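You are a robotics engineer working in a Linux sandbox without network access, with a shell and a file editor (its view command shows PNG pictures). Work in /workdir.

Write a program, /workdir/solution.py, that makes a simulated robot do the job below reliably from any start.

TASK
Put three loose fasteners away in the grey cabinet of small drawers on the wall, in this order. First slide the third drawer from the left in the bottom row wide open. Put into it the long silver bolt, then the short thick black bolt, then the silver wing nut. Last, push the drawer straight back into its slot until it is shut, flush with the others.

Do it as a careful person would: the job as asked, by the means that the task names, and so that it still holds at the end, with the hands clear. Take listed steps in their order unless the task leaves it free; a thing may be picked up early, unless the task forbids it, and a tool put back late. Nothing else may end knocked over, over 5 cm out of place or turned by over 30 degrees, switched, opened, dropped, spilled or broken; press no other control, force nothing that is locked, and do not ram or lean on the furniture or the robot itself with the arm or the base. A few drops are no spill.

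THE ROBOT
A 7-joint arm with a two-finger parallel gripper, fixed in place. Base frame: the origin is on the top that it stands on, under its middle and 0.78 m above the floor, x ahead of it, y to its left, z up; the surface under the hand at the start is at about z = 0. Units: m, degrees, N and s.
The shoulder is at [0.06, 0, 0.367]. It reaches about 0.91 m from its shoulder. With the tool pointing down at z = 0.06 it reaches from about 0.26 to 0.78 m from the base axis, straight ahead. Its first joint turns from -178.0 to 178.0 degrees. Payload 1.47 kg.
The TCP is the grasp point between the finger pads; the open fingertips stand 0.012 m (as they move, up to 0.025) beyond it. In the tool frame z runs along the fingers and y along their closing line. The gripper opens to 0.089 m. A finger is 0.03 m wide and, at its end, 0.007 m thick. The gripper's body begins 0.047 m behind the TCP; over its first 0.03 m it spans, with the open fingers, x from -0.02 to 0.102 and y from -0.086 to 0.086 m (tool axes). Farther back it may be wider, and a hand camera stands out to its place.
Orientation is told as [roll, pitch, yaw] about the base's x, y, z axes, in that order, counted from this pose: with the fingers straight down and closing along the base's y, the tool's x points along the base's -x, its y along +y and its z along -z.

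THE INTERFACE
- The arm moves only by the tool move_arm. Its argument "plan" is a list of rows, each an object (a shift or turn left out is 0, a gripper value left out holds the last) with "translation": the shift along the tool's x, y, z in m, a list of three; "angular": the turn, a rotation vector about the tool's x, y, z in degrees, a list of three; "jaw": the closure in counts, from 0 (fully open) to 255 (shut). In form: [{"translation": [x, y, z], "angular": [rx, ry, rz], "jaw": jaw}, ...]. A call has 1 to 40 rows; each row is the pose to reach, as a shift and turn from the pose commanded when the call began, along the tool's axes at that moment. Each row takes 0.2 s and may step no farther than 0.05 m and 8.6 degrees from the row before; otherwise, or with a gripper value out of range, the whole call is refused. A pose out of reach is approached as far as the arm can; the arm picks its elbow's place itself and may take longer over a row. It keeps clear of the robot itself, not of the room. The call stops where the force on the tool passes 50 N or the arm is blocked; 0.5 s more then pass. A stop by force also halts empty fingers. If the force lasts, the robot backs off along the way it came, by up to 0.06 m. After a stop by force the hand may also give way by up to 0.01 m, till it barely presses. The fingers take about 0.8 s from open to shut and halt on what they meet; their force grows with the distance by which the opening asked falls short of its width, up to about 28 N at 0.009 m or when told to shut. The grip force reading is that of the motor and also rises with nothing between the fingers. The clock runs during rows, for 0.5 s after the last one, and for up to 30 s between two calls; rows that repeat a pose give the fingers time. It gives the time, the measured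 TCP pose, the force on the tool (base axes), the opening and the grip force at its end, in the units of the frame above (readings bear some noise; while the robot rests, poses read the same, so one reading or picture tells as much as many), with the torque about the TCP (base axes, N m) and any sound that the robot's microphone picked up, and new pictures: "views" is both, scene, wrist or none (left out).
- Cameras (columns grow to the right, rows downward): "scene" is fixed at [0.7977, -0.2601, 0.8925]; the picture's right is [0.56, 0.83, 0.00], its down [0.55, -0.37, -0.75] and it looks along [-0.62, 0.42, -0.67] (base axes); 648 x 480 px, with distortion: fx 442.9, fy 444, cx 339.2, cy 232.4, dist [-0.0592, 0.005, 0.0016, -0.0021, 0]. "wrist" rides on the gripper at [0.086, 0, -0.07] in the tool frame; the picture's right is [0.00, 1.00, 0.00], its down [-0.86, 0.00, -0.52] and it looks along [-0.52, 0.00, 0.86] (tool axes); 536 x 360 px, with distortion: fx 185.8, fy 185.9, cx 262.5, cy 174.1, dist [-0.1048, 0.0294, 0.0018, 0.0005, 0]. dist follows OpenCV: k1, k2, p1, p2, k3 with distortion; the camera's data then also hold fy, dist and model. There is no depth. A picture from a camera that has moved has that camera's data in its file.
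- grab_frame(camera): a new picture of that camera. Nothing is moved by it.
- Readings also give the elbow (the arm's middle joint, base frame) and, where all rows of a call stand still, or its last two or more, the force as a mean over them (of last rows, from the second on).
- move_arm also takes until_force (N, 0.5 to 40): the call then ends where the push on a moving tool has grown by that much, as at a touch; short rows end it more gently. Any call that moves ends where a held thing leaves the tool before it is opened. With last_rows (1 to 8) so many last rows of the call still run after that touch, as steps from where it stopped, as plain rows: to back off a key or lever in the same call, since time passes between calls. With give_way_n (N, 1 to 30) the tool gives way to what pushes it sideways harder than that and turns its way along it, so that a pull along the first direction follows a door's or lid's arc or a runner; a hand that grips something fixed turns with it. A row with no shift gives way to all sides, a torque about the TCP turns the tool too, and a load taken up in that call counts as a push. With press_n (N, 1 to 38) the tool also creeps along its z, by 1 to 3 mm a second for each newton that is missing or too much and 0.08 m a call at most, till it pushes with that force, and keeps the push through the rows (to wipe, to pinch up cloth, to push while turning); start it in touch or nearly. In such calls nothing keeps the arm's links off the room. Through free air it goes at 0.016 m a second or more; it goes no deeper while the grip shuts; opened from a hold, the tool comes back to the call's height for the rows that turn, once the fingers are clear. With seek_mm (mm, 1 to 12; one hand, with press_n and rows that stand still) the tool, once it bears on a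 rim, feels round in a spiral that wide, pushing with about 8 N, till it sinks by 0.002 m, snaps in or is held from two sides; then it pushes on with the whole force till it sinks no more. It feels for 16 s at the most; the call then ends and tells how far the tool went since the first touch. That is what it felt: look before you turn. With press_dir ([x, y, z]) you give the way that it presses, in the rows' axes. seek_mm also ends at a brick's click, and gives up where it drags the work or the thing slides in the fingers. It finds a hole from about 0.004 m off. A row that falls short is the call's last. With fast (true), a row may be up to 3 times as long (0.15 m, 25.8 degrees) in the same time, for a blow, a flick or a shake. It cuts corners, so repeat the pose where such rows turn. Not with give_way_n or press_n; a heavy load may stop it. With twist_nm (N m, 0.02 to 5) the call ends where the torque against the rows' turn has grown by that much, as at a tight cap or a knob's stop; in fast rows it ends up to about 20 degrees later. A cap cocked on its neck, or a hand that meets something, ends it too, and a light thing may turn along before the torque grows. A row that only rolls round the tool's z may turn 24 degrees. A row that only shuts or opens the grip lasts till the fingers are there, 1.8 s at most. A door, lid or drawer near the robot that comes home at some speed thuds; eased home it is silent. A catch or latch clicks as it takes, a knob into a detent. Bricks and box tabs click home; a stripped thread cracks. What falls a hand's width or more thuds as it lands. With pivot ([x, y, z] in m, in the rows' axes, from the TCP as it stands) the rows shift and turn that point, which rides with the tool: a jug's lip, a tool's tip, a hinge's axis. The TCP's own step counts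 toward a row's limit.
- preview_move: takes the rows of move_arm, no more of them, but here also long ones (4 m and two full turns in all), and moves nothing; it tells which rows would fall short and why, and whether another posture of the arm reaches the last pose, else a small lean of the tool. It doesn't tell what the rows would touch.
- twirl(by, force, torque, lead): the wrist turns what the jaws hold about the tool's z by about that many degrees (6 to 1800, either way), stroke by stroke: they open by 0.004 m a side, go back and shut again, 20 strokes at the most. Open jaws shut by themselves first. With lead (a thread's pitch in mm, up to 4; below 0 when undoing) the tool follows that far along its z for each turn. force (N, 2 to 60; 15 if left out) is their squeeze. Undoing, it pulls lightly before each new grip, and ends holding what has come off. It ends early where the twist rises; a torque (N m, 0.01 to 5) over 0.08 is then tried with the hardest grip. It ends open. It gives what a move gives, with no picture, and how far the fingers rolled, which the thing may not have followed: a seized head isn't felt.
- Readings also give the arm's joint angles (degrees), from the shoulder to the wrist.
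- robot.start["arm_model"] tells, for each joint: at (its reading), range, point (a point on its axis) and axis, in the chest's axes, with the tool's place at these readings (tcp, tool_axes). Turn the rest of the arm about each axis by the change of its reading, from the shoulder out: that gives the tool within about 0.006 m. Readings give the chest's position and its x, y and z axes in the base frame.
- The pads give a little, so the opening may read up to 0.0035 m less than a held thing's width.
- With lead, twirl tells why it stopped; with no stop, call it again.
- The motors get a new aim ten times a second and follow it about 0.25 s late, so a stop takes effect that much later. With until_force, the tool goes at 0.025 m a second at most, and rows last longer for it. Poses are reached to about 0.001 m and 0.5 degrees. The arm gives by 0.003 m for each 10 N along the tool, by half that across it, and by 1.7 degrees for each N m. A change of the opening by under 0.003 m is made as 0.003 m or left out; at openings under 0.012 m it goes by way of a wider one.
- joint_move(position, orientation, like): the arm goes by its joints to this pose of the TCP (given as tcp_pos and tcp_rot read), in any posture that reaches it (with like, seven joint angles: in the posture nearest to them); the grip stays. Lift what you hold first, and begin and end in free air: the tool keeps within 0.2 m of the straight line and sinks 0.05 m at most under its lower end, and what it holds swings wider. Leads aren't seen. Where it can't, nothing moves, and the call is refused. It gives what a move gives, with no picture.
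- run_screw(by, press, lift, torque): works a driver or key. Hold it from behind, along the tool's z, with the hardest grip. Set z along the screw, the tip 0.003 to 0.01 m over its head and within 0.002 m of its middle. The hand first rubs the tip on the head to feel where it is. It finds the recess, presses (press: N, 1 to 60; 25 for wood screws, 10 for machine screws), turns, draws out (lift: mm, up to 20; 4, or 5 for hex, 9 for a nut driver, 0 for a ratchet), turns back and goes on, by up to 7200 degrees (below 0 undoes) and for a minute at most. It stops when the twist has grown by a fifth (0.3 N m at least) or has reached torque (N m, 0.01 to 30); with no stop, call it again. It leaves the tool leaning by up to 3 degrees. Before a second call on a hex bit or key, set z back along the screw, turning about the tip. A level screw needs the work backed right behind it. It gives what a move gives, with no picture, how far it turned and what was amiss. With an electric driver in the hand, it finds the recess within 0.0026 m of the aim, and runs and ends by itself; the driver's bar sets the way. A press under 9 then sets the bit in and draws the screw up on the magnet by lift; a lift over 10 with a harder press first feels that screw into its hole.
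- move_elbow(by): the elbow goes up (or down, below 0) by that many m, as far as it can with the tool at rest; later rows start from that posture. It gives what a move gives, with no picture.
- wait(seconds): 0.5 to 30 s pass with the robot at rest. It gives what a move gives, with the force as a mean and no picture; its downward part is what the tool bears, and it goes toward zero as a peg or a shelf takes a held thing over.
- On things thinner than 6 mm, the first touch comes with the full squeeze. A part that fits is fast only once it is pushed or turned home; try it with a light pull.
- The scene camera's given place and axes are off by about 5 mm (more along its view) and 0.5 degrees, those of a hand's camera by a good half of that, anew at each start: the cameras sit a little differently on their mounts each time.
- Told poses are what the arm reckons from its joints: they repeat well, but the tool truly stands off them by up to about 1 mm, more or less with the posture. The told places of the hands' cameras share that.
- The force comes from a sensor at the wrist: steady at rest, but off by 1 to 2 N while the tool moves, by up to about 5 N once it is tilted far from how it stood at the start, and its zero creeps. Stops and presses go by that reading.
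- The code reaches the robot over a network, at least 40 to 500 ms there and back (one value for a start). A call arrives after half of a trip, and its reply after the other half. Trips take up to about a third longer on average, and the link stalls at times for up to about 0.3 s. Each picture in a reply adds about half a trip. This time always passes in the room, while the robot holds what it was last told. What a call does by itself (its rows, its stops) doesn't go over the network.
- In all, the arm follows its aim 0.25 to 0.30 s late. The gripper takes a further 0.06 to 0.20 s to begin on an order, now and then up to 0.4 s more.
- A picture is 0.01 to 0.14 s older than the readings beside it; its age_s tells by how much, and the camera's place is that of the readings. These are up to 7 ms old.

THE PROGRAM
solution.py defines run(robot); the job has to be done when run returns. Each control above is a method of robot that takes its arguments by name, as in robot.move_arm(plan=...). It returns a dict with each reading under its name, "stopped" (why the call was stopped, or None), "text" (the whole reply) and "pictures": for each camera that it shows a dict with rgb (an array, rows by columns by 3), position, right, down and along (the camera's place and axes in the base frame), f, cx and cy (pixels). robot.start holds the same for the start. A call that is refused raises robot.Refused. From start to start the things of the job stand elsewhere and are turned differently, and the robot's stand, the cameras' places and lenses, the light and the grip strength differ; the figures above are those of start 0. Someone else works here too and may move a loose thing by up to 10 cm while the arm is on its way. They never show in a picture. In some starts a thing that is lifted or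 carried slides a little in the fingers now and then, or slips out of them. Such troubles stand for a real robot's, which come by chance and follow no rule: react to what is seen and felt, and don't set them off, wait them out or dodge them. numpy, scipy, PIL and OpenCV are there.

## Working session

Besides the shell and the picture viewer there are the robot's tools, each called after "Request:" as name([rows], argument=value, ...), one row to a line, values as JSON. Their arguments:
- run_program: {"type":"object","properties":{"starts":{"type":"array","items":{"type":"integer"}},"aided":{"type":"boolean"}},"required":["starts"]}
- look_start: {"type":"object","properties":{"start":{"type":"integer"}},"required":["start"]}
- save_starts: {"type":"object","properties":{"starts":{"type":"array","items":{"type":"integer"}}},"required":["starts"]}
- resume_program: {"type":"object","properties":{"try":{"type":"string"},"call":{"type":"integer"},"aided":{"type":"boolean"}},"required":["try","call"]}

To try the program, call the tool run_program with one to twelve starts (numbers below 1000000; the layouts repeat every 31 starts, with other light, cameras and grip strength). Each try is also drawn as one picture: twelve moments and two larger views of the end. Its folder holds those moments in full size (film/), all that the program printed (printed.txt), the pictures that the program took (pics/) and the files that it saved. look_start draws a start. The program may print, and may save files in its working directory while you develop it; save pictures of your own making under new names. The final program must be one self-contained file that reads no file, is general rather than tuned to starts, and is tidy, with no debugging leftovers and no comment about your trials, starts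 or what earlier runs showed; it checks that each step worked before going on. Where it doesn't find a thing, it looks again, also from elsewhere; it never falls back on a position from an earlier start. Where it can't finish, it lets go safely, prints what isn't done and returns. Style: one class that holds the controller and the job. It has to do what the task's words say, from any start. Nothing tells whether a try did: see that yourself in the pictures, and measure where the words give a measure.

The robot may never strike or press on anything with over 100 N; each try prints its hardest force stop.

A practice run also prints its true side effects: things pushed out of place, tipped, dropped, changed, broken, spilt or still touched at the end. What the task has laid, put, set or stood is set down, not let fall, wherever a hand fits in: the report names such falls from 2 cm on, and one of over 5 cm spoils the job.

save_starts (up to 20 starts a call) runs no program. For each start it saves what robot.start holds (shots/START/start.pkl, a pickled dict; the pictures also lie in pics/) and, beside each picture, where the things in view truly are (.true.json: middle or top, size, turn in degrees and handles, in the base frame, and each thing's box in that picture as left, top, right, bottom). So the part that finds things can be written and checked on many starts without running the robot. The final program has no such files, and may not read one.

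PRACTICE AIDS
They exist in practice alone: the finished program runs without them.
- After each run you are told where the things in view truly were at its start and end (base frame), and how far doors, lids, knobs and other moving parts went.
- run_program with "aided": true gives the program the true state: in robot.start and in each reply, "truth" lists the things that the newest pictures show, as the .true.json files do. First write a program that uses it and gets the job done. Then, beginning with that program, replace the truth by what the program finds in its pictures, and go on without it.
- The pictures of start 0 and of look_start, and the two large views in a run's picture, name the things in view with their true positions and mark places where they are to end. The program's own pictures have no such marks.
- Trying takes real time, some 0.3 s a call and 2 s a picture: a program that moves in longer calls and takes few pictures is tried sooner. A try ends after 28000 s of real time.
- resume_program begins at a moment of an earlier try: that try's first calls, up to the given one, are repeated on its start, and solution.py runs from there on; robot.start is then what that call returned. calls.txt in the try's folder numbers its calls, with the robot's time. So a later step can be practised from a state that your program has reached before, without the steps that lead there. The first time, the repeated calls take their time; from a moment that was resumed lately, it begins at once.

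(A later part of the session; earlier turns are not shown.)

Request:
run_program(starts=[18,158,173,90,135,24,25,0], aided=true)

```text
start 18: the program ran to its end; ended at 279 s after 128 calls; force stops 0; side effects: none; picture: runs/034_start18/film.png
truly, at the start (base frame, m): bottom third small parts cabinet drawer middle [0.615, 0.165, 0.249], slid to 0.0 (shut 0.0, open 0.125); bolt middle [0.021, -0.197, 0.009], turned 148.0 degrees; black bolt middle [0.266, -0.418, 0.008], turned 8.0 degrees; wing nut middle [0.328, -0.418, 0.01], turned 118.0 degrees; top left small parts cabinet drawer middle [0.477, 0.302, 0.468], slid to 0.0 (shut 0.0, open 0.125); drill lever middle [0.199, 0.205, 0.263], turned to -0.0 degrees (shut 0.0, open 72.0); top second small parts cabinet drawer middle [0.546, 0.233, 0.468], slid to 0.0 (shut 0.0, open 0.125); second left small parts cabinet drawer middle [0.477, 0.302, 0.395], slid to 0.0 (shut 0.0, open 0.125); second second small parts cabinet drawer middle [0.546, 0.233, 0.395], slid to 0.0 (shut 0.0, open 0.125); third left small parts cabinet drawer middle [0.477, 0.302, 0.322], slid to 0.0 (shut 0.0, open 0.125); top third small parts cabinet drawer middle [0.615, 0.165, 0.468], slid to 0.0 (shut 0.0, open 0.125); third second small parts cabinet drawer middle [0.546, 0.233, 0.322], slid to 0.0 (shut 0.0, open 0.125); second third small parts cabinet drawer middle [0.615, 0.165, 0.395], slid to 0.0 (shut 0.0, open 0.125); drill switch middle [0.169, 0.24, 0.192], turned to 0.0 degrees (shut 0.0, open 24.0); bottom left small parts cabinet drawer middle [0.477, 0.302, 0.249], slid to 0.0 (shut 0.0, open 0.125); third third small parts cabinet drawer middle [0.615, 0.165, 0.322], slid to 0.0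 (shut 0.0, open 0.125)
truly, at the end (base frame, m): bottom third small parts cabinet drawer middle [0.615, 0.165, 0.249], slid to 0.0 (shut 0.0, open 0.125); bottom third small parts cabinet drawer inside top [0.616, 0.166, 0.232], turned -45.0 degrees; black bolt middle [0.592, 0.142, 0.24], turned 45.0 degrees; wing nut middle [0.583, 0.165, 0.237], turned 92.0 degrees; second third small parts cabinet drawer middle [0.615, 0.165, 0.395], slid to 0.0 (shut 0.0, open 0.125); third third small parts cabinet drawer middle [0.615, 0.165, 0.322], slid to 0.0 (shut 0.0, open 0.125); bath lid middle [0.638, -0.012, 0.196], turned -45.0 degrees; second second small parts cabinet drawer middle [0.546, 0.233, 0.395], slid to 0.0 (shut 0.0, open 0.125); third second small parts cabinet drawer middle [0.546, 0.233, 0.322], slid to 0.0 (shut 0.0, open 0.125); second right small parts cabinet drawer middle [0.683, 0.096, 0.395], slid to 0.0 (shut 0.0, open 0.125); third right small parts cabinet drawer middle [0.683, 0.096, 0.322], slid to 0.0 (shut 0.0, open 0.125); top third small parts cabinet drawer middle [0.615, 0.165, 0.468], slid to 0.0 (shut 0.0, open 0.125); top second small parts cabinet drawer middle [0.546, 0.233, 0.468], slid to 0.0 (shut 0.0, open 0.125); top right small parts cabinet drawer middle [0.683, 0.096, 0.468], slid to 0.0 (shut 0.0, open 0.125); bottom second small parts cabinet drawer middle [0.546, 0.233, 0.249], slid to 0.0 (shut 0.0, open 0.125); bottom right small parts cabinet drawer middle [0.683, 0.096, 0.249], slid to 0.0 (shut 0.0, open 0.125)
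truly, parts that move: bottom third small parts cabinet drawer slides from 0 (shut) to 125 (open) mm: 0 at the start, 0 to 124.8 on the way, 0 at the end; top left small parts cabinet drawer slides from 0 (shut) to 125 (open) mm: 0 at the start, 0 to 0 on the way, 0 at the end; drill lever turns from 0 (shut) to 72 (open) degrees: -0 at the start, -0 to -0 on the way, -0 at the end; top second small parts cabinet drawer slides from 0 (shut) to 125 (open) mm: 0 at the start, 0 to 0 on the way, 0 at the end; second left small parts cabinet drawer slides from 0 (shut) to 125 (open) mm: 0 at the start, 0 to 0 on the way, 0 at the end; second second small parts cabinet drawer slides from 0 (shut) to 125 (open) mm: 0 at the start, 0 to 0 on the way, 0 at the end; third left small parts cabinet drawer slides from 0 (shut) to 125 (open) mm: 0 at the start, 0 to 0 on the way, 0 at the end; top third small parts cabinet drawer slides from 0 (shut) to 125 (open) mm: 0 at the start, 0 to 0 on the way, 0 at the end

start 158: the program ran to its end; ended at 224 s after 100 calls; force stops 0; side effects: none; picture: runs/034_start158/film.png
truly, at the start (base frame, m): bottom third small parts cabinet drawer middle [0.269, 0.601, 0.249], slid to 0.0 (shut 0.0, open 0.125); bolt middle [0.224, -0.07, 0.009], turned -152.0 degrees; black bolt middle [0.481, 0.02, 0.008], turned 134.0 degrees; wing nut middle [0.633, 0.066, 0.01], turned 7.0 degrees; top left small parts cabinet drawer middle [0.075, 0.601, 0.468], slid to 0.0 (shut 0.0, open 0.125); top second small parts cabinet drawer middle [0.171, 0.601, 0.468], slid to 0.0 (shut 0.0, open 0.125); second left small parts cabinet drawer middle [0.075, 0.601, 0.395], slid to 0.0 (shut 0.0, open 0.125); second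 second small parts cabinet drawer middle [0.171, 0.601, 0.395], slid to 0.0 (shut 0.0, open 0.125); top third small parts cabinet drawer middle [0.269, 0.601, 0.468], slid to 0.0 (shut 0.0, open 0.125); third left small parts cabinet drawer middle [0.075, 0.601, 0.322], slid to 0.0 (shut 0.0, open 0.125); second third small parts cabinet drawer middle [0.269, 0.601, 0.395], slid to 0.0 (shut 0.0, open 0.125); third second small parts cabinet drawer middle [0.171, 0.601, 0.322], slid to 0.0 (shut 0.0, open 0.125); third third small parts cabinet drawer middle [0.269, 0.601, 0.322], slid to 0.0 (shut 0.0, open 0.125); top right small parts cabinet drawer middle [0.366, 0.601, 0.468], slid to 0.0 (shut 0.0, open 0.125); bottom left small parts cabinet drawer middle [0.075, 0.601, 0.249], slid to 0.0 (shut 0.0, open 0.125); bottom second small parts cabinet drawer middle [0.171, 0.601, 0.249], slid to 0.0 (shut 0.0, open 0.125)
truly, at the end (base frame, m): bottom third small parts cabinet drawer middle [0.269, 0.601, 0.249], slid to 0.0 (shut 0.0, open 0.125); bottom third small parts cabinet drawer inside top [0.269, 0.602, 0.232], turned 0.0 degrees; black bolt middle [0.27, 0.566, 0.24], turned 88.0 degrees; second third small parts cabinet drawer middle [0.269, 0.601, 0.395], slid to 0.0 (shut 0.0, open 0.125); third third small parts cabinet drawer middle [0.269, 0.601, 0.322], slid to 0.0 (shut 0.0, open 0.125); bath lid middle [0.41, 0.492, 0.196], turned 0.0 degrees; second second small parts cabinet drawer middle [0.171, 0.601, 0.395], slid to 0.0 (shut 0.0, open 0.125); third second small parts cabinet drawer middle [0.171, 0.601, 0.322], slid to 0.0 (shut 0.0, open 0.125); second right small parts cabinet drawer middle [0.366, 0.601, 0.395], slid to 0.0 (shut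 0.0, open 0.125); third right small parts cabinet drawer middle [0.366, 0.601, 0.322], slid to 0.0 (shut 0.0, open 0.125); top third small parts cabinet drawer middle [0.269, 0.601, 0.468], slid to 0.0 (shut 0.0, open 0.125); top second small parts cabinet drawer middle [0.171, 0.601, 0.468], slid to 0.0 (shut 0.0, open 0.125); top right small parts cabinet drawer middle [0.366, 0.601, 0.468], slid to 0.0 (shut 0.0, open 0.125); bottom second small parts cabinet drawer middle [0.171, 0.601, 0.249], slid to 0.0 (shut 0.0, open 0.125); bottom right small parts cabinet drawer middle [0.366, 0.601, 0.249], slid to 0.0 (shut 0.0, open 0.125); second left small parts cabinet drawer middle [0.075, 0.601, 0.395], slid to 0.0 (shut 0.0, open 0.125)
truly, parts that move: bottom third small parts cabinet drawer slides from 0 (shut) to 125 (open) mm: 0 at the start, 0 to 124.8 on the way, 0 at the end; top left small parts cabinet drawer slides from 0 (shut) to 125 (open) mm: 0 at the start, 0 to 0 on the way, 0 at the end; top second small parts cabinet drawer slides from 0 (shut) to 125 (open) mm: 0 at the start, 0 to 0 on the way, 0 at the end; second left small parts cabinet drawer slides from 0 (shut) to 125 (open) mm: 0 at the start, 0 to 0 on the way, 0 at the end; second second small parts cabinet drawer slides from 0 (shut) to 125 (open) mm: 0 at the start, 0 to 0 on the way, 0 at the end; top third small parts cabinet drawer slides from 0 (shut) to 125 (open) mm: 0 at the start, 0 to 0 on the way, 0 at the end; third left small parts cabinet drawer slides from 0 (shut) to 125 (open) mm: 0 at the start, 0 to 0 on the way, 0 at the end; second third small parts cabinet drawer slides from 0 (shut) to 125 (open) mm: 0 at the start, 0 to 0 on the way, 0 at the end

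start 173: the program ran to its end; ended at 288 s after 114 calls; force stops 0; side effects: none; picture: runs/034_start173/film.png
truly, at the start (base frame, m): bottom third small parts cabinet drawer middle [0.615, 0.165, 0.249], slid to 0.0 (shut 0.0, open 0.125); bolt middle [0.021, -0.197, 0.009], turned 148.0 degrees; bottom third small parts cabinet drawer inside top [0.616, 0.166, 0.232], turned -45.0 degrees; black bolt middle [0.266, -0.418, 0.008], turned 8.0 degrees; wing nut middle [0.328, -0.418, 0.01], turned 118.0 degrees
truly, at the end (base frame, m): bottom third small parts cabinet drawer middle [0.615, 0.165, 0.249], slid to 0.0 (shut 0.0, open 0.125); bottom third small parts cabinet drawer inside top [0.616, 0.166, 0.232], turned -45.0 degrees; black bolt middle [0.577, 0.13, 0.24], turned 40.0 degrees; wing nut middle [0.604, 0.153, 0.241], turned 41.0 degrees; second third small parts cabinet drawer middle [0.615, 0.165, 0.395], slid to 0.0 (shut 0.0, open 0.125); third third small parts cabinet drawer middle [0.615, 0.165, 0.322], slid to 0.0 (shut 0.0, open 0.125); bath lid middle [0.638, -0.012, 0.196], turned -45.0 degrees; second right small parts cabinet drawer middle [0.683, 0.096, 0.395], slid to 0.0 (shut 0.0, open 0.125); third right small parts cabinet drawer middle [0.683, 0.096, 0.322], slid to 0.0 (shut 0.0, open 0.125); second second small parts cabinet drawer middle [0.546, 0.233, 0.395], slid to 0.0 (shut 0.0, open 0.125); third second small parts cabinet drawer middle [0.546, 0.233, 0.322], slid to 0.0 (shut 0.0, open 0.125); top third small parts cabinet drawer middle [0.615, 0.165, 0.468], slid to 0.0 (shut 0.0, open 0.125); top right small parts cabinet drawer middle [0.683, 0.096, 0.468], slid to 0.0 (shut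 0.0, open 0.125); top second small parts cabinet drawer middle [0.546, 0.233, 0.468], slid to 0.0 (shut 0.0, open 0.125); bottom right small parts cabinet drawer middle [0.683, 0.096, 0.249], slid to 0.0 (shut 0.0, open 0.125); bottom second small parts cabinet drawer middle [0.546, 0.233, 0.249], slid to 0.0 (shut 0.0, open 0.125)
truly, parts that move: bottom third small parts cabinet drawer slides from 0 (shut) to 125 (open) mm: 0 at the start, 0 to 124.8 on the way, 0 at the end; top second small parts cabinet drawer slides from 0 (shut) to 125 (open) mm: 0 at the start, 0 to 0 on the way, 0 at the end; top third small parts cabinet drawer slides from 0 (shut) to 125 (open) mm: 0 at the start, 0 to 0 on the way, 0 at the end; top left small parts cabinet drawer slides from 0 (shut) to 125 (open) mm: 0 at the start, 0 to 0 on the way, 0 at the end; top right small parts cabinet drawer slides from 0 (shut) to 125 (open) mm: 0 at the start, 0 to 0 on the way, 0 at the end; second second small parts cabinet drawer slides from 0 (shut) to 125 (open) mm: 0 at the start, 0 to 0 on the way, 0 at the end; second third small parts cabinet drawer slides from 0 (shut) to 125 (open) mm: 0 at the start, 0 to 0 on the way, 0 at the end; second left small parts cabinet drawer slides from 0 (shut) to 125 (open) mm: 0 at the start, 0 to 0 on the way, 0 at the end

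start 90: the program ran to its end; ended at 240 s after 100 calls; force stops 0; side effects: none; picture: runs/034_start90/film.png
truly, at the start (base frame, m): bottom third small parts cabinet drawer middle [0.721, 0.059, 0.249], slid to 0.0 (shut 0.0, open 0.125); bolt middle [0.236, -0.278, 0.009], turned -114.0 degrees; bottom third small parts cabinet drawer inside top [0.722, 0.06, 0.232], turned -45.0 degrees; black bolt middle [0.506, -0.503, 0.008], turned -170.0 degrees; wing nut middle [0.388, -0.247, 0.01], turned 83.0 degrees
truly, at the end (base frame, m): bottom third small parts cabinet drawer middle [0.721, 0.059, 0.249], slid to 0.0 (shut 0.0, open 0.125); bottom third small parts cabinet drawer inside top [0.722, 0.06, 0.232], turned -45.0 degrees; black bolt middle [0.701, 0.038, 0.24], turned -135.0 degrees; wing nut middle [0.736, 0.044, 0.237], turned 61.0 degrees; second third small parts cabinet drawer middle [0.721, 0.059, 0.395], slid to 0.0 (shut 0.0, open 0.125); third third small parts cabinet drawer middle [0.721, 0.059, 0.322], slid to 0.0 (shut 0.0, open 0.125); bath lid middle [0.744, -0.118, 0.196], turned -45.0 degrees; second second small parts cabinet drawer middle [0.652, 0.127, 0.395], slid to 0.0 (shut 0.0, open 0.125); second right small parts cabinet drawer middle [0.789, -0.01, 0.395], slid to 0.0 (shut 0.0, open 0.125); third second small parts cabinet drawer middle [0.652, 0.127, 0.322], slid to 0.0 (shut 0.0, open 0.125); third right small parts cabinet drawer middle [0.789, -0.01, 0.322], slid to 0.0 (shut 0.0, open 0.125); top third small parts cabinet drawer middle [0.721, 0.059, 0.468], slid to 0.0 (shut 0.0, open 0.125); top second small parts cabinet drawer middle [0.652, 0.127, 0.468], slid to 0.0 (shut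 0.0, open 0.125); top right small parts cabinet drawer middle [0.789, -0.01, 0.468], slid to 0.0 (shut 0.0, open 0.125); bottom second small parts cabinet drawer middle [0.652, 0.127, 0.249], slid to 0.0 (shut 0.0, open 0.125); bottom right small parts cabinet drawer middle [0.789, -0.01, 0.249], slid to 0.0 (shut 0.0, open 0.125)
truly, parts that move: bottom third small parts cabinet drawer slides from 0 (shut) to 125 (open) mm: 0 at the start, 0 to 124.8 on the way, 0 at the end; top left small parts cabinet drawer slides from 0 (shut) to 125 (open) mm: 0 at the start, 0 to 0 on the way, 0 at the end; second left small parts cabinet drawer slides from 0 (shut) to 125 (open) mm: 0 at the start, 0 to 0 on the way, 0 at the end; top second small parts cabinet drawer slides from 0 (shut) to 125 (open) mm: 0 at the start, 0 to 0 on the way, 0 at the end; third left small parts cabinet drawer slides from 0 (shut) to 125 (open) mm: 0 at the start, 0 to 0 on the way, 0 at the end; second second small parts cabinet drawer slides from 0 (shut) to 125 (open) mm: 0 at the start, 0 to 0 on the way, 0 at the end; drill lever turns from 0 (shut) to 72 (open) degrees: -0 at the start, -0 to -0 on the way, -0 at the end; bottom left small parts cabinet drawer slides from 0 (shut) to 125 (open) mm: 0 at the start, 0 to 0 on the way, 0 at the end

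start 135: the program ran to its end; ended at 230 s after 100 calls; force stops 0; side effects: none; picture: runs/034_start135/film.png
truly, at the start (base frame, m): bottom third small parts cabinet drawer middle [0.418, 0.551, 0.249], slid to 0.0 (shut 0.0, open 0.125); bolt middle [0.342, 0.0, 0.009], turned -39.0 degrees; black bolt middle [0.495, 0.106, 0.008], turned 136.0 degrees; wing nut middle [0.426, -0.058, 0.01], turned -155.0 degrees
truly, at the end (base frame, m): bottom third small parts cabinet drawer middle [0.418, 0.551, 0.249], slid to 0.0 (shut 0.0, open 0.125); black bolt middle [0.418, 0.509, 0.24], turned 91.0 degrees; wing nut middle [0.413, 0.537, 0.243], turned -80.0 degrees; second third small parts cabinet drawer middle [0.418, 0.551, 0.395], slid to 0.0 (shut 0.0, open 0.125); third third small parts cabinet drawer middle [0.418, 0.551, 0.322], slid to 0.0 (shut 0.0, open 0.125); bath lid middle [0.56, 0.442, 0.196], turned 0.0 degrees; second second small parts cabinet drawer middle [0.321, 0.551, 0.395], slid to 0.0 (shut 0.0, open 0.125); third second small parts cabinet drawer middle [0.321, 0.551, 0.322], slid to 0.0 (shut 0.0, open 0.125); second right small parts cabinet drawer middle [0.515, 0.551, 0.395], slid to 0.0 (shut 0.0, open 0.125); third right small parts cabinet drawer middle [0.515, 0.551, 0.322], slid to 0.0 (shut 0.0, open 0.125); top third small parts cabinet drawer middle [0.418, 0.551, 0.468], slid to 0.0 (shut 0.0, open 0.125); top second small parts cabinet drawer middle [0.321, 0.551, 0.468], slid to 0.0 (shut 0.0, open 0.125); top right small parts cabinet drawer middle [0.515, 0.551, 0.468], slid to 0.0 (shut 0.0, open 0.125); bottom second small parts cabinet drawer middle [0.321, 0.551, 0.249],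 slid to 0.0 (shut 0.0, open 0.125); bottom right small parts cabinet drawer middle [0.515, 0.551, 0.249], slid to 0.0 (shut 0.0, open 0.125); second left small parts cabinet drawer middle [0.224, 0.551, 0.395], slid to 0.0 (shut 0.0, open 0.125)
truly, parts that move: bottom third small parts cabinet drawer slides from 0 (shut) to 125 (open) mm: 0 at the start, 0 to 124.8 on the way, 0 at the end; top second small parts cabinet drawer slides from 0 (shut) to 125 (open) mm: 0 at the start, 0 to 0 on the way, 0 at the end; top left small parts cabinet drawer slides from 0 (shut) to 125 (open) mm: 0 at the start, 0 to 0 on the way, 0 at the end; top third small parts cabinet drawer slides from 0 (shut) to 125 (open) mm: 0 at the start, 0 to 0 on the way, 0 at the end; second second small parts cabinet drawer slides from 0 (shut) to 125 (open) mm: 0 at the start, 0 to 0 on the way, 0 at the end; second left small parts cabinet drawer slides from 0 (shut) to 125 (open) mm: 0 at the start, 0 to 0 on the way, 0 at the end; second third small parts cabinet drawer slides from 0 (shut) to 125 (open) mm: 0 at the start, 0 to 0 on the way, 0 at the end; top right small parts cabinet drawer slides from 0 (shut) to 125 (open) mm: 0 at the start, 0 to 0 on the way, 0 at the end

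start 24: the program ran to its end; ended at 292 s after 122 calls; force stops 0; side effects: none; picture: runs/034_start24/film.png
truly, at the start (base frame, m): bottom third small parts cabinet drawer middle [0.601, -0.369, 0.249], slid to 0.0 (shut 0.0, open 0.125); bolt middle [0.033, -0.204, 0.009], turned 59.0 degrees; black bolt middle [0.064, -0.315, 0.008], turned -4.0 degrees; wing nut middle [0.014, -0.443, 0.01], turned -35.0 degrees
truly, at the end (base frame, m): bottom third small parts cabinet drawer middle [0.601, -0.369, 0.249], slid to 0.0 (shut 0.0, open 0.125); black bolt middle [0.565, -0.369, 0.24], turned 0.0 degrees; second third small parts cabinet drawer middle [0.601, -0.369, 0.395], slid to 0.0 (shut 0.0, open 0.125); third third small parts cabinet drawer middle [0.601, -0.369, 0.322], slid to 0.0 (shut 0.0, open 0.125); bath lid middle [0.492, -0.51, 0.196], turned -90.0 degrees; second second small parts cabinet drawer middle [0.601, -0.272, 0.395], slid to 0.0 (shut 0.0, open 0.125); second right small parts cabinet drawer middle [0.601, -0.466, 0.395], slid to 0.0 (shut 0.0, open 0.125); third second small parts cabinet drawer middle [0.601, -0.272, 0.322], slid to 0.0 (shut 0.0, open 0.125); third right small parts cabinet drawer middle [0.601, -0.466, 0.322], slid to 0.0 (shut 0.0, open 0.125); top third small parts cabinet drawer middle [0.601, -0.369, 0.468], slid to 0.0 (shut 0.0, open 0.125); top second small parts cabinet drawer middle [0.601, -0.272, 0.468], slid to 0.0 (shut 0.0, open 0.125); top right small parts cabinet drawer middle [0.601, -0.466, 0.468], slid to 0.0 (shut 0.0, open 0.125); bottom second small parts cabinet drawer middle [0.601, -0.272, 0.249], slid to 0.0 (shut 0.0, open 0.125); bottom right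 small parts cabinet drawer middle [0.601, -0.466, 0.249], slid to 0.0 (shut 0.0, open 0.125); second left small parts cabinet drawer middle [0.601, -0.175, 0.395], slid to 0.0 (shut 0.0, open 0.125); third left small parts cabinet drawer middle [0.601, -0.175, 0.322], slid to 0.0 (shut 0.0, open 0.125)
truly, parts that move: bottom third small parts cabinet drawer slides from 0 (shut) to 125 (open) mm: 0 at the start, 0 to 124.8 on the way, 0 at the end; top second small parts cabinet drawer slides from 0 (shut) to 125 (open) mm: 0 at the start, 0 to 0 on the way, 0 at the end; top third small parts cabinet drawer slides from 0 (shut) to 125 (open) mm: 0 at the start, 0 to 0 on the way, 0 at the end; top left small parts cabinet drawer slides from 0 (shut) to 125 (open) mm: 0 at the start, 0 to 0 on the way, 0 at the end; second second small parts cabinet drawer slides from 0 (shut) to 125 (open) mm: 0 at the start, 0 to 0 on the way, 0 at the end; second third small parts cabinet drawer slides from 0 (shut) to 125 (open) mm: 0 at the start, 0 to 0 on the way, 0 at the end; second left small parts cabinet drawer slides from 0 (shut) to 125 (open) mm: 0 at the start, 0 to 0 on the way, 0 at the end; top right small parts cabinet drawer slides from 0 (shut) to 125 (open) mm: 0 at the start, 0 to 0 on the way, 0 at the end

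start 25: the program ran to its end; ended at 263 s after 113 calls; force stops 0; side effects: none; picture: runs/034_start25/film.png
truly, at the start (base frame, m): bottom third small parts cabinet drawer middle [0.615, 0.165, 0.249], slid to 0.0 (shut 0.0, open 0.125); bolt middle [0.218, -0.246, 0.009], turned 140.0 degrees; bottom third small parts cabinet drawer inside top [0.616, 0.166, 0.232], turned -45.0 degrees; black bolt middle [0.172, -0.163, 0.008], turned -144.0 degrees; wing nut middle [0.324, -0.437, 0.01], turned -46.0 degrees
truly, at the end (base frame, m): bottom third small parts cabinet drawer middle [0.615, 0.165, 0.249], slid to 0.0 (shut 0.0, open 0.125); black bolt middle [0.6, 0.15, 0.24], turned -139.0 degrees; second third small parts cabinet drawer middle [0.615, 0.165, 0.395], slid to 0.0 (shut 0.0, open 0.125); third third small parts cabinet drawer middle [0.615, 0.165, 0.322], slid to 0.0 (shut 0.0, open 0.125); bath lid middle [0.638, -0.012, 0.196], turned -45.0 degrees; second right small parts cabinet drawer middle [0.683, 0.096, 0.395], slid to 0.0 (shut 0.0, open 0.125); second second small parts cabinet drawer middle [0.546, 0.233, 0.395], slid to 0.0 (shut 0.0, open 0.125); third right small parts cabinet drawer middle [0.683, 0.096, 0.322], slid to 0.0 (shut 0.0, open 0.125); third second small parts cabinet drawer middle [0.546, 0.233, 0.322], slid to 0.0 (shut 0.0, open 0.125); top third small parts cabinet drawer middle [0.615, 0.165, 0.468], slid to 0.0 (shut 0.0, open 0.125); top right small parts cabinet drawer middle [0.683, 0.096, 0.468], slid to 0.0 (shut 0.0, open 0.125); top second small parts cabinet drawer middle [0.546, 0.233, 0.468], slid to 0.0 (shut 0.0, open 0.125); bottom right small parts cabinet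 drawer middle [0.683, 0.096, 0.249], slid to 0.0 (shut 0.0, open 0.125); bottom second small parts cabinet drawer middle [0.546, 0.233, 0.249], slid to 0.0 (shut 0.0, open 0.125); second left small parts cabinet drawer middle [0.477, 0.302, 0.395], slid to 0.0 (shut 0.0, open 0.125); third left small parts cabinet drawer middle [0.477, 0.302, 0.322], slid to 0.0 (shut 0.0, open 0.125)
truly, parts that move: bottom third small parts cabinet drawer slides from 0 (shut) to 125 (open) mm: 0 at the start, 0 to 124.8 on the way, 0 at the end; top second small parts cabinet drawer slides from 0 (shut) to 125 (open) mm: 0 at the start, 0 to 0 on the way, 0 at the end; top third small parts cabinet drawer slides from 0 (shut) to 125 (open) mm: 0 at the start, 0 to 0 on the way, 0 at the end; top left small parts cabinet drawer slides from 0 (shut) to 125 (open) mm: 0 at the start, 0 to 0 on the way, 0 at the end; top right small parts cabinet drawer slides from 0 (shut) to 125 (open) mm: 0 at the start, 0 to 0 on the way, 0 at the end; second second small parts cabinet drawer slides from 0 (shut) to 125 (open) mm: 0 at the start, 0 to 0 on the way, 0 at the end; second third small parts cabinet drawer slides from 0 (shut) to 125 (open) mm: 0 at the start, 0 to 0 on the way, 0 at the end; second left small parts cabinet drawer slides from 0 (shut) to 125 (open) mm: 0 at the start, 0 to 0 on the way, 0 at the end

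start 0: the program ran to its end; ended at 229 s after 100 calls; force stops 0; side effects: none; picture: runs/034_start0/film.png
truly, at the start (base frame, m): bottom third small parts cabinet drawer middle [0.318, 0.551, 0.249], slid to 0.0 (shut 0.0, open 0.125); bolt middle [0.405, 0.072, 0.009], turned -149.0 degrees; black bolt middle [0.231, 0.014, 0.008], turned 52.0 degrees; wing nut middle [0.394, -0.115, 0.01], turned -32.0 degrees; top second small parts cabinet drawer middle [0.221, 0.551, 0.468], slid to 0.0 (shut 0.0, open 0.125); top third small parts cabinet drawer middle [0.318, 0.551, 0.468], slid to 0.0 (shut 0.0, open 0.125); top left small parts cabinet drawer middle [0.124, 0.551, 0.468], slid to 0.0 (shut 0.0, open 0.125); top right small parts cabinet drawer middle [0.415, 0.551, 0.468], slid to 0.0 (shut 0.0, open 0.125); second second small parts cabinet drawer middle [0.221, 0.551, 0.395], slid to 0.0 (shut 0.0, open 0.125); second third small parts cabinet drawer middle [0.318, 0.551, 0.395], slid to 0.0 (shut 0.0, open 0.125); second left small parts cabinet drawer middle [0.124, 0.551, 0.395], slid to 0.0 (shut 0.0, open 0.125); second right small parts cabinet drawer middle [0.415, 0.551, 0.395], slid to 0.0 (shut 0.0, open 0.125); third second small parts cabinet drawer middle [0.221, 0.551, 0.322], slid to 0.0 (shut 0.0, open 0.125); third third small parts cabinet drawer middle [0.318, 0.551, 0.322], slid to 0.0 (shut 0.0, open 0.125); third left small parts cabinet drawer middle [0.124, 0.551, 0.322], slid to 0.0 (shut 0.0, open 0.125); third right small parts cabinet drawer middle [0.415, 0.551, 0.322], slid to 0.0 (shut 0.0, open 0.125)
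truly, at the end (base frame, m): bottom third small parts cabinet drawer middle [0.318, 0.551, 0.249], slid to 0.0 (shut 0.0, open 0.125); black bolt middle [0.32, 0.513, 0.24], turned 94.0 degrees; wing nut middle [0.314, 0.541, 0.241], turned -100.0 degrees; second third small parts cabinet drawer middle [0.318, 0.551, 0.395], slid to 0.0 (shut 0.0, open 0.125); third third small parts cabinet drawer middle [0.318, 0.551, 0.322], slid to 0.0 (shut 0.0, open 0.125); bath lid middle [0.46, 0.442, 0.196], turned 0.0 degrees; second second small parts cabinet drawer middle [0.221, 0.551, 0.395], slid to 0.0 (shut 0.0, open 0.125); third second small parts cabinet drawer middle [0.221, 0.551, 0.322], slid to 0.0 (shut 0.0, open 0.125); second right small parts cabinet drawer middle [0.415, 0.551, 0.395], slid to 0.0 (shut 0.0, open 0.125); third right small parts cabinet drawer middle [0.415, 0.551, 0.322], slid to 0.0 (shut 0.0, open 0.125); top third small parts cabinet drawer middle [0.318, 0.551, 0.468], slid to 0.0 (shut 0.0, open 0.125); top second small parts cabinet drawer middle [0.221, 0.551, 0.468], slid to 0.0 (shut 0.0, open 0.125); top right small parts cabinet drawer middle [0.415, 0.551, 0.468], slid to 0.0 (shut 0.0, open 0.125); bottom second small parts cabinet drawer middle [0.221, 0.551, 0.249], slid to 0.0 (shut 0.0, open 0.125); bottom right small parts cabinet drawer middle [0.415, 0.551, 0.249], slid to 0.0 (shut 0.0, open 0.125); second left small parts cabinet drawer middle [0.124, 0.551, 0.395], slid to 0.0 (shut 0.0, open 0.125)
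truly, parts that move: bottom third small parts cabinet drawer slides from 0 (shut) to 125 (open) mm: 0 at the start, 0 to 124.8 on the way, 0 at the end; top second small parts cabinet drawer slides from 0 (shut) to 125 (open) mm: 0 at the start, 0 to 0 on the way, 0 at the end; top third small parts cabinet drawer slides from 0 (shut) to 125 (open) mm: 0 at the start, 0 to 0 on the way, 0 at the end; top left small parts cabinet drawer slides from 0 (shut) to 125 (open) mm: 0 at the start, 0 to 0 on the way, 0 at the end; top right small parts cabinet drawer slides from 0 (shut) to 125 (open) mm: 0 at the start, 0 to 0 on the way, 0 at the end; second second small parts cabinet drawer slides from 0 (shut) to 125 (open) mm: 0 at the start, 0 to 0 on the way, 0 at the end; second third small parts cabinet drawer slides from 0 (shut) to 125 (open) mm: 0 at the start, 0 to 0 on the way, 0 at the end; second left small parts cabinet drawer slides from 0 (shut) to 125 (open) mm: 0 at the start, 0 to 0 on the way, 0 at the end
```

```bash
cd /workdir && python3 rep2.py 034 900; cat runs/034_*/printed.txt | head; for r in runs/034_*; do echo $r; grep GAIN $r/dev.txt | tail -1; done
```

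```text
== 034_start0
gain0 l@36(82,-413 h213 o36 z24 HELD9.5) gain569 b@57(-81,-460 h234 o44 z28 HELD17.1) gain673 w@78(74,-601 h327 o36 z25 HELD12.5) gain691

== 034_start135
gain0 l@36(-75,-483 h324 o36 z24 HELD9.7) gain511 b@57(77,-376 h318 o26 z25 HELD18.7) gain709 w@78(11,-540 h204 o36 z24 HELD12.5) gain637

== 034_start158
gain0 l@36(-41,-604 h30 o24 z28 HELD9.6) gain382 b@57(216,-513 h318 o44 z24 HELD18.8) gain586 w@78(366,-465 h9 o36 z24 HELD12.4) gain763

== 034_start173
gain0 SLIP@46 pick>lift [19. -552.3 69.5] l@35(-171,-610 h285 o71 z23) l@50(-41,-566 h195 o36 z25 HELD10.0) gain534 b@71(167,-590 h231 o44 z24 HELD18.8) gain558 w@92(206,-546 h342 o36 z25 HELD12.4) gain670

== 034_start18
gain0 SLIP@58 pick>lift [-79.9 -580.3 59.9] l@47(-170,-609 h0 o41 z23) l@62(-136,-584 h0 o36 z26 HELD9.5) gain403 b@85(164,-594 h234 o44 z24 HELD18.7) gain678 w@106(212,-546 h342 o36 z24 HELD12.4) gain500

== 034_start24
gain0 l@33(-164,-502 h330 o36 z25 HELD9.6) putback@43 l@60(-147,-457 h261 o36 z25 HELD10.0) gain570 b@81(-51,-469 h276 o44 z24 HELD18.8) gain959 w@102(75,-519 h234 o36 z25 HELD12.4) SLIP@113 set_down [0.7 -76.6 297.8] gain660

== 034_start25
gain0 l@36(7,-508 h186 o36 z25 HELD10.0) gain546 b@57(-76,-465 h231 o54 z25 HELD18.9) gain766 w@78(218,-561 h357 o36 z24) w@91(309,-579 h210 o36 z24 HELD12.3) gain554

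== 034_start90
gain0 l@36(-100,-520 h294 o36 z25 HELD9.6) gain532 b@57(244,-486 h240 o44 z24 HELD19.2) gain859 w@78(-15,-384 h306 o36 z25 HELD12.4) gain663
runs/034_start0
    GAIN 691 [('bolt', [7, -32, 240], -99, 60), ('black', [3, -107, 240], 88, 0), ('wing ', [0, -73, 243], -90, 8)]
runs/034_start135
    GAIN 637 [('bolt', [7, -40, 240], -94, 60), ('black', [0, -100, 240], 90, 9), ('wing ', [0, -76, 250], -90, 8)]
runs/034_start158
    GAIN 763 [('bolt', [0, -36, 240], 92, 0), ('black', [2, -93, 240], 90, 9), ('wing ', [3, -73, 253], -89, 13)]
runs/034_start173
    GAIN 670 [('bolt', [3, -39, 240], -95, 0), ('black', [-1, -103, 240], 85, 0), ('wing ', [0, -76, 250], 89, 7)]
runs/034_start18
    GAIN 500 [('bolt', [2, -43, 240], 91, 0), ('black', [1, -93, 240], 90, 0), ('wing ', [-21, -78, 238], 135, 90)]
runs/034_start24
    GAIN 660 [('bolt', [-2, -44, 238], 94, 119), ('black', [1, -97, 240], 90, 1), ('wing ', [0, -79, 255], 90, 37)]
runs/034_start25
    GAIN 554 [('bolt', [3, -38, 240], -92, 60), ('black', [0, -108, 240], -89, 0), ('wing ', [0, -74, 249], 90, 15)]
runs/034_start90
    GAIN 663 [('bolt', [-1, -31, 240], -93, 0), ('black', [0, -92, 240], -90, 0), ('wing ', [21, -62, 237], 105, 114)]
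```

```bash
cd /workdir && awk '$1>=31 && $1<=62 || /SPOT|PICK|HELD|REACH/' runs/034_start24/dev.txt | sed -n 1,52p | cut -c1-230; echo; awk '$1>=106 && $1<=117' runs/034_start24/dev.txt | cut -c1-230
```

```text
 31 approach>search          j t86 [  79.9 -490.   250.1] F [ 0.  -0.1 -0.1] w88.8 [-79   2 -13 128   1  50  87] g0  
    SPOT long bolt  (array([-179., -497.]), 147) err side 14.9 along -3.4 dh -2 8 [('l', 0.8, [-179, -497]), ('w', 0.66, [-174, -500]), ('l', 0.81, [-179, -497]), ('w', 0.64, [-174, -500])]
 33 approach                 j t90 [-156.6 -501.8  151.3] F [ 0.3 -0.4 -0.3] w88.8 [-96 -25  -2 173  -2  40  26] g0  
    SPOT long bolt  (array([-167., -500.]), 150) err side 1.2 along -2.6 dh 1 3 [('l', 0.85, [-167, -500]), ('w', 0.5, [-169, -499])]
    REACH True tilt 0 clear 0.010
    PICK long bolt [-164. -502.   25.] 330 open 36
 36 pick>descend             m t94 [-162.5 -501.8  134.9] F [-0.2 -0.   0.2] w35.2 [-90 -29 -13 181 -13  28  30] g0  
 37 pick>descend             m t99 [-163.5 -502.3   50.5] F [-0.2 -0.1  0.2] w35.2 [-90  10 -13 178 -17  -8  34] g0  
 38 pick>descend             m t102 [-163.3 -502.    24.8] F [ 0.1 -0.2 -0.2] w35.2 [-90  21 -12 175 -16 -17  34] g0 stopped in row 11: TOUCH 
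 39 pick>pick                m t104 [-163.2 -501.9   25.7] F [-0.1 -0.5  0. ] w35.6 [-90  21 -13 175 -16 -16  34] g0  
 40 pick>grip                m t106 [-163.1 -501.8   26.8] F [ 0.1  0.  -0.3] w9.6 [-90  20 -13 175 -16 -16  34] g28  
 41 pick>lift                m t109 [-156.3 -503.2  149.2] F [ 0.3  0.  -0.8] w9.6 [ -22   41  -94  154 -124  -50  136] g28  
    HELD True 9.6
 42 carry                    m t111 [ -75.9 -386.4  234. ] F [ 0.5  0.3 -0.6] w9.6 [ -11   77 -105  137 -110  -95  175] g28  
 43 put_back>carry           m t113 [ -75.1 -408.1  219.2] F [ 0.5  0.1 -0.5] w9.6 [ -15   80 -104  139 -107  -95  176] g28  
 44 put_back>descend         m t114 [ -74.9 -418.5  211.3] F [ 0.3  0.3 -0.5] w9.6 [ -16   81 -103  141 -106  -95  175] g28  
 45 put_back>descend         m t116 [ -74.6 -437.4  178.2] F [ 0.4 -0.2 -0.1] w9.6 [ -20   85  -99  143 -100  -94  175] g28  the upper arm leant on something, up to 6 N
 46 put_back>descend         m t119 [ -74.8 -447.   159.2] F [ 0.1 -0.1 -0.5] w9.6 [-21  88 -96 144 -96 -95 175] g28  the upper arm leant on something, up to 8 N
 47 put_back>descend         m t120 [ -74.8 -446.9  159.1] F [ 0.1 -0.2 -0.3] w9.6 [-21  88 -96 144 -96 -95 176] g28  
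 48 put_back>descend         m t122 [ -75.5 -452.6  148.7] F [ 0.  -0.1 -0.2] w9.6 [-22  89 -94 145 -94 -94 175] g28  the upper arm leant on something, up to 8 N
 49 put_back>descend         m t123 [ -75.5 -452.5  148.7] F [ 0.   0.  -0.3] w9.6 [-22  89 -94 145 -94 -94 175] g28  
 50 put_back>descend         m t125 [ -76.  -456.2  144. ] F [ 0.  -0.1  0. ] w9.6 [-23  90 -94 145 -93 -94 175] g28  the upper arm leant on something, up to 4 N
 51 put_back>descend         m t126 [ -76.1 -457.   145. ] F [-0.1  0.2 -0.2] w9.6 [-23  90 -94 145 -93 -95 175] g28  
 52 put_back>descend         m t128 [ -77.4 -459.4  140.4] F [ 0.2  0.3 -0.7] w9.6 [-23  90 -93 146 -92 -94 175] g28  
 53 put_back>descend         m t129 [ -77.3 -460.3  141.4] F [-0.   0.2  0. ] w9.6 [-23  90 -93 146 -92 -94 175] g28  
 54 put_back>descend         m t130 [ -77.6 -461.7  138.9] F [ 0.3  0.1 -0.6] w9.6 [-24  91 -93 146 -92 -95 175] g28  the upper arm leant on something, up to 7 N
 55 put_back>grip            m t132 [ -77.3 -461.7  139.2] F [ 0.5  0.2 -0.1] w18.4 [-23  91 -93 145 -92 -94 176] g0  the upper arm leant on something, up to 8 N
 56 put_back                 m t133 [ -77.4 -463.7  140.4] F [-0.   0.1  0.1] w18.4 [-24  91 -93 146 -92 -95 176] g0  the upper arm leant on something, up to 7 N
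 57 search>grip              m t135 [ -77.4 -463.5  140.4] F [ 0.1  0.  -0.2] w88.8 [-24  91 -93 146 -92 -95 176] g0  
 58 approach>search          j t139 [  80.2 -489.9  250.1] F [0.2 0.  0. ] w88.8 [-85   2  -8 128   0  50  87] g0  the upper arm leant on something, up to 15 N
    SPOT long bolt  (array([-156., -462.]), 78) err side 4.9 along -1.4 dh -8 5 [('l', 0.9, [-156, -462]), ('w', 0.63, [-153, -452])]
 60 approach                 j t143 [-146.5 -456.7  149.8] F [ 0.5  0.  -0.4] w88.8 [-86 -26   1 175   0  35 106] g0  
    SPOT long bolt  (array([-148., -462.]), 81) err side -2.7 along -2.0 dh -5 7 [('l', 0.85, [-148, -463]), ('w', 0.54, [-147, -455]), ('l', 0.87, [-148, -462]), ('w', 0.52, [-150, -484])]
    REACH True tilt 0 clear 0.028
    PICK long bolt [-147. -457.   25.] 261 open 36
    HELD True 10.0
    SPOT black bolt  (array([ -53., -468.]), 93) err side 0.9 along -0.4 dh -6 11 [('b', 0.93, [-53, -468])]
    SPOT black bolt  (array([ -51., -469.]), 96) err side -1.1 along 0.7 dh -3 13 [('b', 0.94, [-51, -469])]
    REACH True tilt 0 clear 0.125
    PICK black bolt [ -51. -469.   25.] 276 open 44
    HELD True 18.8
    SPOT wing nut  (array([  75., -521.]), 54) err side -0.1 along 1.6 dh -1 2 [('w', 0.89, [75, -521])]
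    SPOT wing nut  (array([  75., -519.]), 54) err side 0.2 along -0.4 dh -1 1 [('w', 0.82, [75, -519])]
    REACH True tilt 0 clear 0.228
    PICK wing nut [  75. -519.   25.] 234 open 36
    HELD True 12.4

106 pick>descend             m t250 [  74.7 -519.4   50.3] F [-0.2 -0.   0. ] w36.0 [-92  29  -3 132   5  19 116] g0  
107 pick>descend             m t252 [  75.8 -519.4   24.8] F [-0.5 -0.2  1. ] w35.6 [-94  34  -2 131   4  15 117] g0 stopped in row 11: TOUCH 
108 pick>pick                m t254 [  74.9 -519.    26. ] F [ 0.3 -0.3 -0.1] w36.0 [-94  33  -2 131   4  15 117] g0  
109 pick>grip                m t256 [  74.9 -519.    25.8] F [-0.1 -0.3 -0.1] w12.4 [-94  33  -2 131   4  15 118] g28  
110 pick>lift                m t258 [  75.  -519.2  150.5] F [-0.3 -0.  -0.5] w12.4 [-90  13  -6 134   2  33 118] g28  
111 carry                    m t262 [  -1.2 -241.2  345.4] F [ 0.2 -0.1 -0.1] w12.4 [-74 -11  13 126  11  61 113] g28  
112 set_down                 m t265 [ -0.3 -82.1 344.6] F [0.4 0.  0.1] w12.4 [-64   8  20 106   3  60 134] g28  
113 set_down                 m t268 [  0.7 -76.6 297.8] F [ 0.1 -0.2  0.3] w0.0 [-63  12  19 110   2  54 135] g23 stopped in row 9: the held thing left the tool 
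114 set_down                 m t270 [ -0.4 -81.7 344.7] F [ 0.5 -0.2  0.3] w0.0 [-63   8  18 106   3  61 134] g22  
115 drawer_gain>drawer_gain  m t272 [ -0.4 -81.9 345. ] F [-0.   0.1  0.2] w88.8 [-63   8  18 106   4  60 134] g0  
117 drawer_gain>drawer_gain  m t274 [   1.1 -240.8  344.5] F [0.4 0.3 0.1] w88.8 [-70 -10   8 126  10  61 113] g0  
```

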